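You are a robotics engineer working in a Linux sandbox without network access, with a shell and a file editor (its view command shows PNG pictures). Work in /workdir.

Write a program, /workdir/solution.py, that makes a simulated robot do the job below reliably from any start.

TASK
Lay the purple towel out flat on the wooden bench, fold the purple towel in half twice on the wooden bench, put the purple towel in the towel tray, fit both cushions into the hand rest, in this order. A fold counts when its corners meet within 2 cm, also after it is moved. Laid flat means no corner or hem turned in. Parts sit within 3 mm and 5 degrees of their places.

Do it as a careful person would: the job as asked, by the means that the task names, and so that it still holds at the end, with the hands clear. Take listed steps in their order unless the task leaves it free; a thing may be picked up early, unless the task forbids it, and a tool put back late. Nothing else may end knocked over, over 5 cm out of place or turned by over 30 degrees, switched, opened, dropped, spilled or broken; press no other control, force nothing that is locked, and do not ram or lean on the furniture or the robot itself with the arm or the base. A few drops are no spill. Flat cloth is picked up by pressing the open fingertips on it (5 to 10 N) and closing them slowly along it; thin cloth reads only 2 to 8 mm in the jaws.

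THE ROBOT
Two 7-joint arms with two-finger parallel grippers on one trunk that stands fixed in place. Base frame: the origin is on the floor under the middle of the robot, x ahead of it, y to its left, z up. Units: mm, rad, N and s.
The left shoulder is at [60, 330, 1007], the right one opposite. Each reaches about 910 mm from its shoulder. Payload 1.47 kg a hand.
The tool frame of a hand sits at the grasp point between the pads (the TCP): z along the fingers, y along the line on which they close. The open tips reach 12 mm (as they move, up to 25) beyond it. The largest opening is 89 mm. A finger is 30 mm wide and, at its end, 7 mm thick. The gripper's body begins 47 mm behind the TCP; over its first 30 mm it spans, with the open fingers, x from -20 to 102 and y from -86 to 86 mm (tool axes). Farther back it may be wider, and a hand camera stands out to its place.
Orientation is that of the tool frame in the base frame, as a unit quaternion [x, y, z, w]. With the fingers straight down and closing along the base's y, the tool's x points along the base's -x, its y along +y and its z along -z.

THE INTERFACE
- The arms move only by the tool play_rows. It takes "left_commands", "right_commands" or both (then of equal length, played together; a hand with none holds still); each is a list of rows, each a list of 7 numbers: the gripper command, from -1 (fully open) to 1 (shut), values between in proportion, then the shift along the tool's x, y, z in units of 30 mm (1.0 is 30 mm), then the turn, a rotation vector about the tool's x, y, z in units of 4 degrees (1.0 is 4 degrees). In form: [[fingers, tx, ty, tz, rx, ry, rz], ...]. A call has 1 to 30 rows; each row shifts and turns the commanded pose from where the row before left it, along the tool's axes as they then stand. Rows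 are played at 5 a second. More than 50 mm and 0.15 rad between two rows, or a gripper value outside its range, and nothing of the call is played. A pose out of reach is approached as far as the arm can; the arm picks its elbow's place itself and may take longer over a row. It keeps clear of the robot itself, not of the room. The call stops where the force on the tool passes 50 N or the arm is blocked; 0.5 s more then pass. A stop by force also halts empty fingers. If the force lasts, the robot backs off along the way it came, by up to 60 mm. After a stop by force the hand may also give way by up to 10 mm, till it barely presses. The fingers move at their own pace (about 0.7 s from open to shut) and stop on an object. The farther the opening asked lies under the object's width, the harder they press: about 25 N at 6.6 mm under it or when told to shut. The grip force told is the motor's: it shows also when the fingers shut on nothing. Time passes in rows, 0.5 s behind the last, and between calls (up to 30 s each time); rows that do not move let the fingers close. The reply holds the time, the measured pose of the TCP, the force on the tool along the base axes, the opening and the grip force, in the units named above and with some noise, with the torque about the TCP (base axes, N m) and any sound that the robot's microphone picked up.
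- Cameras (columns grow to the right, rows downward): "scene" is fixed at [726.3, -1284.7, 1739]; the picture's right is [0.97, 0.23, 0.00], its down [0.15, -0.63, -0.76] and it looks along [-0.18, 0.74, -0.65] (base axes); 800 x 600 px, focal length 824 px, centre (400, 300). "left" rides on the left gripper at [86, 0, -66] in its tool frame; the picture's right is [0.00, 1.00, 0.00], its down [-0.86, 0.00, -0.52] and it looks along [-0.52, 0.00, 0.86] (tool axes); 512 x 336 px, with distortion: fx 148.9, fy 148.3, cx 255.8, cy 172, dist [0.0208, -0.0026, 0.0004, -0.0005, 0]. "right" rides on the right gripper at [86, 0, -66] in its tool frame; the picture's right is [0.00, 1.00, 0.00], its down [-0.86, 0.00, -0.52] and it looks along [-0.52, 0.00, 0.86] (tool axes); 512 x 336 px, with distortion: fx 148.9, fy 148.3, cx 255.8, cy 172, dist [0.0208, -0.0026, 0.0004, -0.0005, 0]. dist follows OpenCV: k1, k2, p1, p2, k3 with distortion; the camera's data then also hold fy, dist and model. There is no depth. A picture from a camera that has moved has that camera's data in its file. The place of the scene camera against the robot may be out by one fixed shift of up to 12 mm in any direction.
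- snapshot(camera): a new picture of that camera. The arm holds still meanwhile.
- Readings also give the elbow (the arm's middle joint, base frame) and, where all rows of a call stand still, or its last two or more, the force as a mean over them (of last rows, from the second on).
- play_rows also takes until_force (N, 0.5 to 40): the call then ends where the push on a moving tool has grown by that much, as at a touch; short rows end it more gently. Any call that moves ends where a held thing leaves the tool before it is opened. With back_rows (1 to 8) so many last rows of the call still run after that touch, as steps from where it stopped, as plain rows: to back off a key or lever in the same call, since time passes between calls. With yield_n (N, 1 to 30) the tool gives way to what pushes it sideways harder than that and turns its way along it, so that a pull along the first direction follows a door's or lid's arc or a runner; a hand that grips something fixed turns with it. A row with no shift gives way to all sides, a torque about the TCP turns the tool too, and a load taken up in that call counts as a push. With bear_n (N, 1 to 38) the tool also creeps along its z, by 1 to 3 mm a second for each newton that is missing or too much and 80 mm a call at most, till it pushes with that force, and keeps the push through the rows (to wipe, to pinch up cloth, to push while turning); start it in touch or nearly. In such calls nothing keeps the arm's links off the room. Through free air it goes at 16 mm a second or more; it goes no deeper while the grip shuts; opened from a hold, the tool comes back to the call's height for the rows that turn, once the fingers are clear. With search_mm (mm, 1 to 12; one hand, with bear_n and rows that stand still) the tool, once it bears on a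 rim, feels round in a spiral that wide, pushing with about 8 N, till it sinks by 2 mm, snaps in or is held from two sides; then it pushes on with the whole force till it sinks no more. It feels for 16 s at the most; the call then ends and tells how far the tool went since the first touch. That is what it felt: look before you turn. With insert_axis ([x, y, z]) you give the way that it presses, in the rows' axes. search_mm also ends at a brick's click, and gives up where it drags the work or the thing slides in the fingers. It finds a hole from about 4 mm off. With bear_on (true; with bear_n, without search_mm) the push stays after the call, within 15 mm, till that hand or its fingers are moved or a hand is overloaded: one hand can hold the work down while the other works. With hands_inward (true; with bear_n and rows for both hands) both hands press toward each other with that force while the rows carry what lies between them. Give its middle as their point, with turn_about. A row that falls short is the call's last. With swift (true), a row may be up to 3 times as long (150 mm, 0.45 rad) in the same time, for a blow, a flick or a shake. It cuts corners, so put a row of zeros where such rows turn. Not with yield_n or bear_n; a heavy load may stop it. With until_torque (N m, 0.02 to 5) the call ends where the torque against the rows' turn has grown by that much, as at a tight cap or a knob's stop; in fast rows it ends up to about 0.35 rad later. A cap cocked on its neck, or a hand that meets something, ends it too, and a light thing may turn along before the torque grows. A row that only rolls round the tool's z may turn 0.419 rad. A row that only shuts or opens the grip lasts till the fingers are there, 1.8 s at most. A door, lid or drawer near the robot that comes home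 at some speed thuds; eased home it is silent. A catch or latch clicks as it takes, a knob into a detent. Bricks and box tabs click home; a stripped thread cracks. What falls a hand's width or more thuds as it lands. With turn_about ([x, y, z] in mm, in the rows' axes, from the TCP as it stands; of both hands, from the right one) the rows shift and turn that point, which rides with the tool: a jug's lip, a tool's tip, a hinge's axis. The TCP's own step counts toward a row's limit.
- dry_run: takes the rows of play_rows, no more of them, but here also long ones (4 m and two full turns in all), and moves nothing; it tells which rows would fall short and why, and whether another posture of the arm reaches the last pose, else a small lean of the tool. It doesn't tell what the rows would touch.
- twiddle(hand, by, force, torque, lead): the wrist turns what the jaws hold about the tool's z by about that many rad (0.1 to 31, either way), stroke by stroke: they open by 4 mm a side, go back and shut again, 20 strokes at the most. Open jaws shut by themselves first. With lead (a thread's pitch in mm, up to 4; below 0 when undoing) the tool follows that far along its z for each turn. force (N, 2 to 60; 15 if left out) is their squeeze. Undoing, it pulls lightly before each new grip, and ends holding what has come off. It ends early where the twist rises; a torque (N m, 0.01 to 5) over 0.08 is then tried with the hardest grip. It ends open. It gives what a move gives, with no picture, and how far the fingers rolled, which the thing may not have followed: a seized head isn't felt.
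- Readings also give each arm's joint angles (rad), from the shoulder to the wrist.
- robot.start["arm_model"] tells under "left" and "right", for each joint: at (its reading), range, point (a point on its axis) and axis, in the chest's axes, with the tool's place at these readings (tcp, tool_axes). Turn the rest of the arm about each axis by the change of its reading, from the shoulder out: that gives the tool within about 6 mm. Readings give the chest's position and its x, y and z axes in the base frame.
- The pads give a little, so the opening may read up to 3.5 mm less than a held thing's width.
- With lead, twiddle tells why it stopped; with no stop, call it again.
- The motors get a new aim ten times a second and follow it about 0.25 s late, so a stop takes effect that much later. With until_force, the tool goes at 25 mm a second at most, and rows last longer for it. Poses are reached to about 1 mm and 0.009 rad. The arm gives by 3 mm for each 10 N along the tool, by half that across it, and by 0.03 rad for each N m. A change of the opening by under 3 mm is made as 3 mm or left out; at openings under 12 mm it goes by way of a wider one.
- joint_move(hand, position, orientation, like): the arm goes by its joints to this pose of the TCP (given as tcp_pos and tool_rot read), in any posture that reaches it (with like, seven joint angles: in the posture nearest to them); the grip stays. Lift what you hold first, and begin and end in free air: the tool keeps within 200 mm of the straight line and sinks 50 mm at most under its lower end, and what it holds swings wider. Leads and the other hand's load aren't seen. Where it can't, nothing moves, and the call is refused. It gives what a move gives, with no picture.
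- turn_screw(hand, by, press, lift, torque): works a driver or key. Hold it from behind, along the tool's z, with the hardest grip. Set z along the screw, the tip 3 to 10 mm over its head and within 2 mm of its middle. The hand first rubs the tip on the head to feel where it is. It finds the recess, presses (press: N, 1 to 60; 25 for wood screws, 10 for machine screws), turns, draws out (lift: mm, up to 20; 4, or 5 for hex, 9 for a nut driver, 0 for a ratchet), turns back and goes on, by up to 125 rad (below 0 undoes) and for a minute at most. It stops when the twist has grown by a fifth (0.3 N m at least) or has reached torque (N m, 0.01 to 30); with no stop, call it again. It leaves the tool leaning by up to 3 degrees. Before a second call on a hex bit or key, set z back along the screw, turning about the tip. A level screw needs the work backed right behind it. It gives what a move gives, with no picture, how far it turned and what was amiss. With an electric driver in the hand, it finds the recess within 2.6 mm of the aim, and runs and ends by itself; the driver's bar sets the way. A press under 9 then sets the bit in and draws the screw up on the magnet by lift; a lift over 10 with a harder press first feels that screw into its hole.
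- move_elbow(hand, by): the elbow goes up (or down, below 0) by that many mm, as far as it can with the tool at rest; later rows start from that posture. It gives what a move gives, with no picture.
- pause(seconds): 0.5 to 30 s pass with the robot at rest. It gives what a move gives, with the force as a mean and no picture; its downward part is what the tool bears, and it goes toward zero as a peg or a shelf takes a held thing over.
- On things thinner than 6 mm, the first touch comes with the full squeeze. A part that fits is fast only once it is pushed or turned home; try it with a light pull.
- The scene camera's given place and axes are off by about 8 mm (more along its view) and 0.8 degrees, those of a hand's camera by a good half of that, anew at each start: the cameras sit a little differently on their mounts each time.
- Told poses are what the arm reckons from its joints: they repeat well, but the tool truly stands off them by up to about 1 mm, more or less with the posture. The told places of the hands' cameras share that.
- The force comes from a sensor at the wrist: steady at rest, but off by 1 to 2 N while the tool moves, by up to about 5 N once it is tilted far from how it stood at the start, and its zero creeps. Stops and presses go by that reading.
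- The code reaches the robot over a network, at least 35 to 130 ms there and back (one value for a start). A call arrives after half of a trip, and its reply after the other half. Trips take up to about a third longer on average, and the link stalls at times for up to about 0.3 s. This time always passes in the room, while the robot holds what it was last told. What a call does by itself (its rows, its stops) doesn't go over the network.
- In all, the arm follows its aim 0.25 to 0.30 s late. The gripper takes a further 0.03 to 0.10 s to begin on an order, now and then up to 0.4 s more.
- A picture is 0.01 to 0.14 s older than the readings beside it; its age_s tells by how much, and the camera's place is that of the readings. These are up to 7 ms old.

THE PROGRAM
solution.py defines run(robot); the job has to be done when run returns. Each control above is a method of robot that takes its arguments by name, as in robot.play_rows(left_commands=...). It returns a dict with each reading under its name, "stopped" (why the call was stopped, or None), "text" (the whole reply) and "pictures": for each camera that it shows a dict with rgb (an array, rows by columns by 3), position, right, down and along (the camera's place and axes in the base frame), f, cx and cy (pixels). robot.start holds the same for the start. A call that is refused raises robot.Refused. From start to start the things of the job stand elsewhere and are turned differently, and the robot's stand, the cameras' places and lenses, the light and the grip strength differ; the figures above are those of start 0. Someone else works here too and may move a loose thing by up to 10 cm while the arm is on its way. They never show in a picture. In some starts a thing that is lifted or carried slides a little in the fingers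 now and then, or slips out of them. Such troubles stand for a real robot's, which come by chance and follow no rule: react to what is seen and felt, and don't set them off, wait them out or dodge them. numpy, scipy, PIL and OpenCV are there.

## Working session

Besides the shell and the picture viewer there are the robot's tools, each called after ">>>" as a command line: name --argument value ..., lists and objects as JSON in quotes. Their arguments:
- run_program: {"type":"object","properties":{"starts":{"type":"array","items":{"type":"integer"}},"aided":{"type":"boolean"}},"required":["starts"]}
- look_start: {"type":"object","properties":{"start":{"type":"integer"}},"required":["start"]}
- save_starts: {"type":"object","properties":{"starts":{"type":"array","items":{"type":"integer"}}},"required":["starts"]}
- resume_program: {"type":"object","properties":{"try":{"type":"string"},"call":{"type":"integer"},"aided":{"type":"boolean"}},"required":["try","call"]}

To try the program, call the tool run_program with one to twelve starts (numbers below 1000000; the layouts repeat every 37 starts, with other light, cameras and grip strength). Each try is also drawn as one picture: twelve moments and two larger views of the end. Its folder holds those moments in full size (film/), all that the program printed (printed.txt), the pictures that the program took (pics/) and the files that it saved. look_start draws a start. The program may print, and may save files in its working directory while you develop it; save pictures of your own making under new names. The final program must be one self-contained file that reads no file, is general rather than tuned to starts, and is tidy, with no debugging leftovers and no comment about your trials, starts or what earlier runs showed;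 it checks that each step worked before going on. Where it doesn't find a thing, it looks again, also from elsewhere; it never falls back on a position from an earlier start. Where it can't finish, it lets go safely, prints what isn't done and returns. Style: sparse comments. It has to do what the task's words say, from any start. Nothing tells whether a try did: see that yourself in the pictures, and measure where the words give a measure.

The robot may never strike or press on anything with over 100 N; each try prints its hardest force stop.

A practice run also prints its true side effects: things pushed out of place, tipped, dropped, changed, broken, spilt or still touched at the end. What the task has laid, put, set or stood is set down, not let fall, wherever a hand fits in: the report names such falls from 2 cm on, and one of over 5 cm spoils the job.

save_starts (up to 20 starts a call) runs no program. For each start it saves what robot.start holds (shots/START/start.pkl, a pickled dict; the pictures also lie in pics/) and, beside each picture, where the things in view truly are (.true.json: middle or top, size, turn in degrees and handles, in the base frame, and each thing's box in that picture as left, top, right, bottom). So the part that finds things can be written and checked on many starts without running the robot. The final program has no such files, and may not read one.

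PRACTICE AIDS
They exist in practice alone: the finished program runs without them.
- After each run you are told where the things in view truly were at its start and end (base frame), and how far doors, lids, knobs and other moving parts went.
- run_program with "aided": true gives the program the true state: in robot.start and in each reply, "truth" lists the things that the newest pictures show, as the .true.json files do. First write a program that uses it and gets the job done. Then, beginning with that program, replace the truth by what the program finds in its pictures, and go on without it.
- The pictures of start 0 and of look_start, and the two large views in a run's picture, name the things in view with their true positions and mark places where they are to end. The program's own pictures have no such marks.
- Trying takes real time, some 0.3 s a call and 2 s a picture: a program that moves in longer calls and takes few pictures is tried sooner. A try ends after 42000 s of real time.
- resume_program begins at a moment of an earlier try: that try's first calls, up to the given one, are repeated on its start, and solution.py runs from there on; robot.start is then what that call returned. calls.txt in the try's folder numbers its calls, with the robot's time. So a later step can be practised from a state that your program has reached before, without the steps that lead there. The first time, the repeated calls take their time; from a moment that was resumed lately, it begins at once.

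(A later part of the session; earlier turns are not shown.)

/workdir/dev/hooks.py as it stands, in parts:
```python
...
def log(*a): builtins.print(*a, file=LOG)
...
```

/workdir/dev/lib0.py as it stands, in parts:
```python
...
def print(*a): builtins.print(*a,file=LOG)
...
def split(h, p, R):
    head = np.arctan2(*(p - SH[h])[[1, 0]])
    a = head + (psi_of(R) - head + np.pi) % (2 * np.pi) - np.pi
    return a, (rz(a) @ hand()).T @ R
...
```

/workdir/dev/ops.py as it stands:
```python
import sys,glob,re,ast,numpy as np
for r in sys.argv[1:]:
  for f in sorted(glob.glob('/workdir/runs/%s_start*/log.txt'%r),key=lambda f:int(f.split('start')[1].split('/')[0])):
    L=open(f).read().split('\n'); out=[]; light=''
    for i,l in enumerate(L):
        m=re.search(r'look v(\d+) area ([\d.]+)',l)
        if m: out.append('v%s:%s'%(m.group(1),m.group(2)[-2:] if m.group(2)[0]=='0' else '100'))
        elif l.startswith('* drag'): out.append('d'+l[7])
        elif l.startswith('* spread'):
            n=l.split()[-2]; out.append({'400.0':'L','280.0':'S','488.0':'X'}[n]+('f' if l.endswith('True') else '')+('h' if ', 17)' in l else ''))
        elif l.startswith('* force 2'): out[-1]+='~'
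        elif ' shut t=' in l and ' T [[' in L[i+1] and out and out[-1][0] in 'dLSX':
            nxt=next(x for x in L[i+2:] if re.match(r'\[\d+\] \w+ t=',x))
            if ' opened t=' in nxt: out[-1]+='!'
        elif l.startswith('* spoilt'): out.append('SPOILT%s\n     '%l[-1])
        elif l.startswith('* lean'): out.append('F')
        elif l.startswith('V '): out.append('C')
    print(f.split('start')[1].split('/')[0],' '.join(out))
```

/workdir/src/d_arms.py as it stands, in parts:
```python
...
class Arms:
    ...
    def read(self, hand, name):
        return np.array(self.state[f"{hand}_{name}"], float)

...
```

>>> run_program --starts '[1,2,4,5,7,8,9,11,12,13,14,16]' --aided true

```text
start 1: the program ran to its end; ended at 219 s after 127 calls; force stops 0; side effects: none; picture: runs/042_start1/film.png
truly, at the start (base frame, mm): purple towel middle [413.0, 267.0, 762.0], its own corners [[329.0, 320.0, 743.0], [416.0, 212.0, 743.0], [530.0, 240.0, 745.0], [360.0, 344.0, 752.0]], 25% lying open; wooden bench top [680.0, -95.0, 740.0], turned 90.0 degrees; mani tray top [450.0, -440.0, 744.0], turned -90.0 degrees; hand rest middle [736.0, -410.0, 769.0], turned -88.0 degrees; cushion middle [633.0, -411.0, 756.0], turned -85.0 degrees; cushion middle [645.0, -542.0, 756.0], turned 93.0 degrees; towel tray middle [450.0, -440.0, 751.0], turned -90.0 degrees
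truly, at the end (base frame, mm): purple towel middle [444.0, -440.0, 758.0], its own corners [[353.0, -369.0, 763.0], [358.0, -372.0, 754.0], [362.0, -357.0, 747.0], [372.0, -373.0, 765.0]], 26% lying open; wooden bench top [680.0, -95.0, 740.0], turned 90.0 degrees; mani tray top [450.0, -440.0, 744.0], turned -90.0 degrees; hand rest middle [736.0, -410.0, 769.0], turned -88.0 degrees; cushion middle [633.0, -411.0, 756.0], turned -85.0 degrees; cushion middle [645.0, -542.0, 756.0], turned 93.0 degrees; towel tray middle [450.0, -440.0, 751.0], turned -90.0 degrees
Stopped (once): the towel is not folded twice and in its tray, and the cushions are not both in the hand rest.

start 2: the program ran to its end; ended at 323 s after 171 calls; force stops 0; side effects: none; picture: runs/042_start2/film.png
truly, at the start (base frame, mm): purple towel middle [420.0, 318.0, 762.0], its own corners [[331.0, 366.0, 743.0], [422.0, 261.0, 743.0], [531.0, 306.0, 743.0], [385.0, 465.0, 744.0]], 28% lying open; wooden bench top [680.0, 5.0, 740.0], turned 90.0 degrees; mani tray top [451.0, -358.0, 744.0], turned -92.0 degrees; hand rest middle [789.0, -379.0, 769.0], turned -10.0 degrees; cushion middle [656.0, -258.0, 756.0], turned -87.0 degrees; cushion middle [633.0, -360.0, 756.0], turned -90.0 degrees
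truly, at the end (base frame, mm): purple towel middle [447.0, -355.0, 758.0], its own corners [[344.0, -295.0, 756.0], [346.0, -301.0, 751.0], [359.0, -298.0, 747.0], [358.0, -299.0, 764.0]], 25% lying open; wooden bench top [680.0, 5.0, 740.0], turned 90.0 degrees; mani tray top [451.0, -358.0, 744.0], turned -92.0 degrees; hand rest middle [786.0, -378.0, 769.0], turned -10.0 degrees; cushion middle [832.0, -387.0, 806.0], turned 170.0 degrees; cushion middle [740.0, -369.0, 806.0], turned -10.0 degrees; towel tray middle [451.0, -358.0, 751.0], turned -92.0 degrees

start 4: the program ran to its end; ended at 219 s after 102 calls; force stops 0; side effects: none; picture: runs/042_start4/film.png
truly, at the start (base frame, mm): purple towel middle [471.0, 96.0, 762.0], its own corners [[378.0, 136.0, 743.0], [474.0, 37.0, 743.0], [587.0, 61.0, 743.0], [430.0, 242.0, 744.0]], 29% lying open; wooden bench top [680.0, -195.0, 740.0], turned 90.0 degrees; mani tray top [464.0, -558.0, 744.0], turned -90.0 degrees; hand rest middle [750.0, -472.0, 769.0], turned -101.0 degrees; cushion middle [645.0, -480.0, 756.0], turned -90.0 degrees; cushion middle [643.0, -588.0, 756.0], turned -89.0 degrees; towel tray middle [464.0, -558.0, 751.0], turned -90.0 degrees
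truly, at the end (base frame, mm): purple towel middle [566.0, 40.0, 743.0], its own corners [[708.0, -153.0, 748.0], [702.0, 233.0, 748.0], [427.0, 239.0, 743.0], [438.0, -159.0, 743.0]], 100% lying open; wooden bench top [680.0, -195.0, 740.0], turned 90.0 degrees; mani tray top [464.0, -558.0, 744.0], turned -90.0 degrees; hand rest middle [750.0, -472.0, 769.0], turned -101.0 degrees; cushion middle [645.0, -480.0, 756.0], turned -90.0 degrees; cushion middle [643.0, -588.0, 756.0], turned -89.0 degrees; towel tray middle [464.0, -558.0, 751.0], turned -90.0 degrees
Stopped (time): the towel is not folded twice and in its tray, and the cushions are not both in the hand rest.

start 5: the program ran to its end; ended at 221 s after 120 calls; force stops 0; side effects: none; picture: runs/042_start5/film.png
truly, at the start (base frame, mm): purple towel middle [466.0, 211.0, 763.0], its own corners [[390.0, 277.0, 743.0], [458.0, 157.0, 743.0], [575.0, 159.0, 743.0], [430.0, 295.0, 751.0]], 25% lying open; wooden bench top [630.0, -95.0, 740.0], turned 90.0 degrees; mani tray top [399.0, -451.0, 744.0], turned -93.0 degrees; hand rest middle [722.0, -516.0, 769.0], turned 95.0 degrees; cushion middle [617.0, -421.0, 756.0], turned -72.0 degrees; cushion middle [602.0, -539.0, 756.0], turned 31.0 degrees; towel tray middle [399.0, -451.0, 751.0], turned -93.0 degrees
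truly, at the end (base frame, mm): purple towel middle [463.0, -98.0, 753.0], its own corners [[392.0, -186.0, 749.0], [401.0, -202.0, 748.0], [397.0, -187.0, 769.0], [393.0, -177.0, 743.0]], 26% lying open; wooden bench top [630.0, -95.0, 740.0], turned 90.0 degrees; mani tray top [399.0, -451.0, 744.0], turned -93.0 degrees; hand rest middle [722.0, -516.0, 769.0], turned 95.0 degrees; cushion middle [617.0, -421.0, 756.0], turned -72.0 degrees; cushion middle [602.0, -539.0, 756.0], turned 31.0 degrees; towel tray middle [399.0, -451.0, 751.0], turned -93.0 degrees
Stopped (time): the towel is not folded twice and in its tray, and the cushions are not both in the hand rest.

start 7: the program ran to its end; ended at 277 s after 143 calls; force stops 0; side effects: none; picture: runs/042_start7/film.png
truly, at the start (base frame, mm): purple towel middle [423.0, 315.0, 762.0], its own corners [[350.0, 386.0, 743.0], [408.0, 260.0, 743.0], [524.0, 248.0, 743.0], [435.0, 466.0, 744.0]], 29% lying open; wooden bench top [680.0, -45.0, 740.0], turned 90.0 degrees; mani tray top [450.0, -390.0, 744.0], turned -90.0 degrees; hand rest middle [794.0, -465.0, 769.0], turned -100.0 degrees; cushion middle [648.0, -340.0, 756.0], turned -101.0 degrees; cushion middle [658.0, -460.0, 756.0], turned -90.0 degrees; towel tray middle [450.0, -390.0, 751.0], turned -90.0 degrees
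truly, at the end (base frame, mm): purple towel middle [447.0, -379.0, 757.0], its own corners [[349.0, -326.0, 762.0], [359.0, -316.0, 760.0], [364.0, -288.0, 747.0], [366.0, -322.0, 769.0]], 30% lying open; mani tray top [450.0, -390.0, 744.0], turned -90.0 degrees; hand rest middle [794.0, -465.0, 769.0], turned -100.0 degrees; cushion middle [648.0, -340.0, 756.0], turned -101.0 degrees; cushion middle [658.0, -460.0, 756.0], turned -90.0 degrees; towel tray middle [450.0, -390.0, 751.0], turned -90.0 degrees
Stopped (once): the towel is not folded twice and in its tray, and the cushions are not both in the hand rest.

start 8: the program ran to its end; ended at 305 s after 170 calls; force stops 0; side effects: none; picture: runs/042_start8/film.png
truly, at the start (base frame, mm): purple towel middle [506.0, 202.0, 762.0], its own corners [[414.0, 247.0, 743.0], [509.0, 147.0, 743.0], [621.0, 186.0, 745.0], [474.0, 353.0, 744.0]], 28% lying open; wooden bench top [680.0, -95.0, 740.0], turned 90.0 degrees; mani tray top [450.0, -440.0, 744.0], turned -90.0 degrees; hand rest middle [756.0, -482.0, 769.0], turned 88.0 degrees; cushion middle [650.0, -383.0, 756.0], turned 55.0 degrees; cushion middle [648.0, -523.0, 756.0], turned 79.0 degrees; towel tray middle [450.0, -440.0, 751.0], turned -90.0 degrees
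truly, at the end (base frame, mm): purple towel middle [449.0, -441.0, 758.0], its own corners [[363.0, -361.0, 758.0], [364.0, -368.0, 753.0], [372.0, -366.0, 747.0], [381.0, -363.0, 768.0]], 25% lying open; wooden bench top [680.0, -95.0, 740.0], turned 90.0 degrees; mani tray top [450.0, -440.0, 744.0], turned -90.0 degrees; hand rest middle [756.0, -482.0, 769.0], turned 89.0 degrees; cushion middle [756.0, -436.0, 806.0], turned 89.0 degrees; cushion middle [754.0, -529.0, 806.0], turned 89.0 degrees; towel tray middle [450.0, -440.0, 751.0], turned -90.0 degrees

start 9: the program ran to its end; ended at 239 s after 121 calls; force stops 0; side effects: none; picture: runs/042_start9/film.png
truly, at the start (base frame, mm): purple towel middle [481.0, 165.0, 761.0], its own corners [[418.0, 242.0, 743.0], [457.0, 109.0, 743.0], [576.0, 89.0, 743.0], [512.0, 314.0, 744.0]], 29% lying open; wooden bench top [730.0, -145.0, 740.0], turned 90.0 degrees; mani tray top [487.0, -515.0, 744.0], turned -93.0 degrees; hand rest middle [835.0, -424.0, 769.0], turned -178.0 degrees; cushion middle [689.0, -468.0, 756.0], turned -87.0 degrees; cushion middle [698.0, -580.0, 756.0], turned 22.0 degrees; towel tray middle [487.0, -515.0, 751.0], turned -93.0 degrees
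truly, at the end (base frame, mm): purple towel middle [482.0, -503.0, 757.0], its own corners [[403.0, -431.0, 759.0], [403.0, -432.0, 753.0], [407.0, -407.0, 761.0], [413.0, -441.0, 768.0]], 28% lying open; wooden bench top [730.0, -145.0, 740.0], turned 90.0 degrees; mani tray top [487.0, -515.0, 744.0], turned -93.0 degrees; hand rest middle [835.0, -424.0, 769.0], turned -178.0 degrees; cushion middle [689.0, -468.0, 756.0], turned -87.0 degrees; cushion middle [698.0, -580.0, 756.0], turned 22.0 degrees; towel tray middle [487.0, -515.0, 751.0], turned -93.0 degrees
Stopped (once): the towel is not folded twice and in its tray, and the cushions are not both in the hand rest.

start 11: the program ran to its end; ended at 328 s after 178 calls; force stops 0; side effects: none; picture: runs/042_start11/film.png
truly, at the start (base frame, mm): purple towel middle [439.0, 193.0, 762.0], its own corners [[368.0, 262.0, 743.0], [425.0, 138.0, 743.0], [544.0, 135.0, 744.0], [440.0, 340.0, 743.0]], 28% lying open; wooden bench top [630.0, -145.0, 740.0], turned 90.0 degrees; mani tray top [403.0, -486.0, 744.0], turned -93.0 degrees; hand rest middle [744.0, -446.0, 769.0], turned -132.0 degrees; cushion middle [592.0, -412.0, 756.0], turned -83.0 degrees; cushion middle [601.0, -537.0, 756.0], turned -88.0 degrees; towel tray middle [403.0, -486.0, 751.0], turned -93.0 degrees
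truly, at the end (base frame, mm): purple towel middle [401.0, -480.0, 758.0], its own corners [[307.0, -413.0, 758.0], [304.0, -421.0, 753.0], [315.0, -419.0, 747.0], [314.0, -421.0, 767.0]], 25% lying open; wooden bench top [630.0, -145.0, 740.0], turned 90.0 degrees; mani tray top [403.0, -486.0, 744.0], turned -93.0 degrees; hand rest middle [744.0, -446.0, 769.0], turned -132.0 degrees; cushion middle [775.0, -413.0, 806.0], turned 48.0 degrees; cushion middle [713.0, -479.0, 806.0], turned 48.0 degrees; towel tray middle [403.0, -486.0, 751.0], turned -93.0 degrees

start 12: the program ran to its end; ended at 243 s after 124 calls; force stops 0; side effects: none; picture: runs/042_start12/film.png
truly, at the start (base frame, mm): purple towel middle [409.0, 280.0, 763.0], its own corners [[319.0, 326.0, 743.0], [415.0, 227.0, 743.0], [528.0, 258.0, 743.0], [356.0, 355.0, 748.0]], 25% lying open; wooden bench top [630.0, -45.0, 740.0], turned 90.0 degrees; mani tray top [398.0, -410.0, 744.0], turned -96.0 degrees; hand rest middle [728.0, -335.0, 769.0], turned -54.0 degrees; cushion middle [595.0, -330.0, 756.0], turned -90.0 degrees; cushion middle [603.0, -497.0, 756.0], turned -94.0 degrees; towel tray middle [398.0, -410.0, 751.0], turned -96.0 degrees
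truly, at the end (base frame, mm): purple towel middle [400.0, -415.0, 758.0], its own corners [[326.0, -324.0, 760.0], [332.0, -334.0, 753.0], [338.0, -319.0, 748.0], [341.0, -330.0, 770.0]], 26% lying open; wooden bench top [630.0, -45.0, 740.0], turned 90.0 degrees; mani tray top [398.0, -410.0, 744.0], turned -96.0 degrees; hand rest middle [728.0, -335.0, 769.0], turned -54.0 degrees; cushion middle [595.0, -330.0, 756.0], turned -90.0 degrees; cushion middle [603.0, -497.0, 756.0], turned -94.0 degrees; towel tray middle [398.0, -410.0, 751.0], turned -96.0 degrees
Stopped (once): the towel is not folded twice and in its tray, and the cushions are not both in the hand rest.

start 13: the program ran to its end; ended at 349 s after 193 calls; force stops 0; side effects: none; picture: runs/042_start13/film.png
truly, at the start (base frame, mm): purple towel middle [446.0, 253.0, 762.0], its own corners [[379.0, 329.0, 743.0], [426.0, 200.0, 743.0], [539.0, 177.0, 743.0], [456.0, 404.0, 744.0]], 28% lying open; wooden bench top [680.0, -95.0, 740.0], turned 90.0 degrees; mani tray top [438.0, -467.0, 744.0], turned -93.0 degrees; hand rest middle [787.0, -459.0, 769.0], turned -45.0 degrees; cushion middle [632.0, -360.0, 756.0], turned -89.0 degrees; cushion middle [640.0, -487.0, 756.0], turned -89.0 degrees; towel tray middle [438.0, -467.0, 751.0], turned -93.0 degrees
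truly, at the end (base frame, mm): purple towel middle [436.0, -462.0, 758.0], its own corners [[354.0, -399.0, 747.0], [350.0, -396.0, 768.0], [333.0, -401.0, 757.0], [347.0, -401.0, 752.0]], 25% lying open; wooden bench top [680.0, -95.0, 740.0], turned 90.0 degrees; mani tray top [438.0, -467.0, 744.0], turned -93.0 degrees; hand rest middle [787.0, -459.0, 769.0], turned -45.0 degrees; cushion middle [756.0, -427.0, 806.0], turned -45.0 degrees; cushion middle [820.0, -492.0, 806.0], turned -45.0 degrees; towel tray middle [438.0, -467.0, 751.0], turned -93.0 degrees

start 14: the program ran to its end; ended at 275 s after 138 calls; force stops 0; side effects: none; picture: runs/042_start14/film.png
truly, at the start (base frame, mm): purple towel middle [378.0, 256.0, 762.0], its own corners [[298.0, 318.0, 743.0], [369.0, 201.0, 743.0], [487.0, 198.0, 743.0], [379.0, 408.0, 743.0]], 28% lying open; wooden bench top [630.0, -45.0, 740.0], turned 90.0 degrees; mani tray top [405.0, -377.0, 744.0], turned -85.0 degrees; hand rest middle [704.0, -359.0, 769.0], turned 92.0 degrees; cushion middle [597.0, -290.0, 756.0], turned -93.0 degrees; cushion middle [600.0, -450.0, 756.0], turned -86.0 degrees; towel tray middle [405.0, -377.0, 751.0], turned -85.0 degrees
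truly, at the end (base frame, mm): purple towel middle [395.0, -373.0, 757.0], its own corners [[283.0, -344.0, 763.0], [285.0, -345.0, 757.0], [289.0, -319.0, 747.0], [306.0, -325.0, 769.0]], 27% lying open; wooden bench top [630.0, -45.0, 740.0], turned 90.0 degrees; mani tray top [405.0, -377.0, 744.0], turned -85.0 degrees; hand rest middle [704.0, -359.0, 769.0], turned 92.0 degrees; cushion middle [597.0, -290.0, 756.0], turned -93.0 degrees; cushion middle [600.0, -450.0, 756.0], turned -86.0 degrees; towel tray middle [405.0, -377.0, 751.0], turned -85.0 degrees
Stopped (once): the towel is not folded twice and in its tray, and the cushions are not both in the hand rest.

start 16: the program ran to its end; ended at 230 s after 125 calls; force stops 0; side effects: none; picture: runs/042_start16/film.png
truly, at the start (base frame, mm): purple towel middle [400.0, 134.0, 762.0], its own corners [[333.0, 208.0, 743.0], [382.0, 80.0, 743.0], [503.0, 82.0, 743.0], [409.0, 282.0, 743.0]], 28% lying open; wooden bench top [630.0, -195.0, 740.0], turned 90.0 degrees; mani tray top [402.0, -545.0, 744.0], turned -86.0 degrees; hand rest middle [733.0, -640.0, 769.0], turned 99.0 degrees; cushion middle [608.0, -466.0, 756.0], turned 1.0 degrees; cushion middle [614.0, -581.0, 756.0], turned -93.0 degrees; towel tray middle [402.0, -545.0, 751.0], turned -86.0 degrees
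truly, at the end (base frame, mm): purple towel middle [396.0, -541.0, 758.0], its own corners [[287.0, -495.0, 761.0], [293.0, -497.0, 754.0], [303.0, -493.0, 748.0], [306.0, -488.0, 767.0]], 25% lying open; wooden bench top [630.0, -195.0, 740.0], turned 90.0 degrees; mani tray top [402.0, -545.0, 744.0], turned -86.0 degrees; hand rest middle [733.0, -640.0, 769.0], turned 99.0 degrees; cushion middle [608.0, -466.0, 756.0], turned 1.0 degrees; cushion middle [614.0, -581.0, 756.0], turned -93.0 degrees; towel tray middle [402.0, -545.0, 751.0], turned -86.0 degrees
Stopped (once): the towel is not folded twice and in its tray, and the cushions are not both in the hand rest.
```

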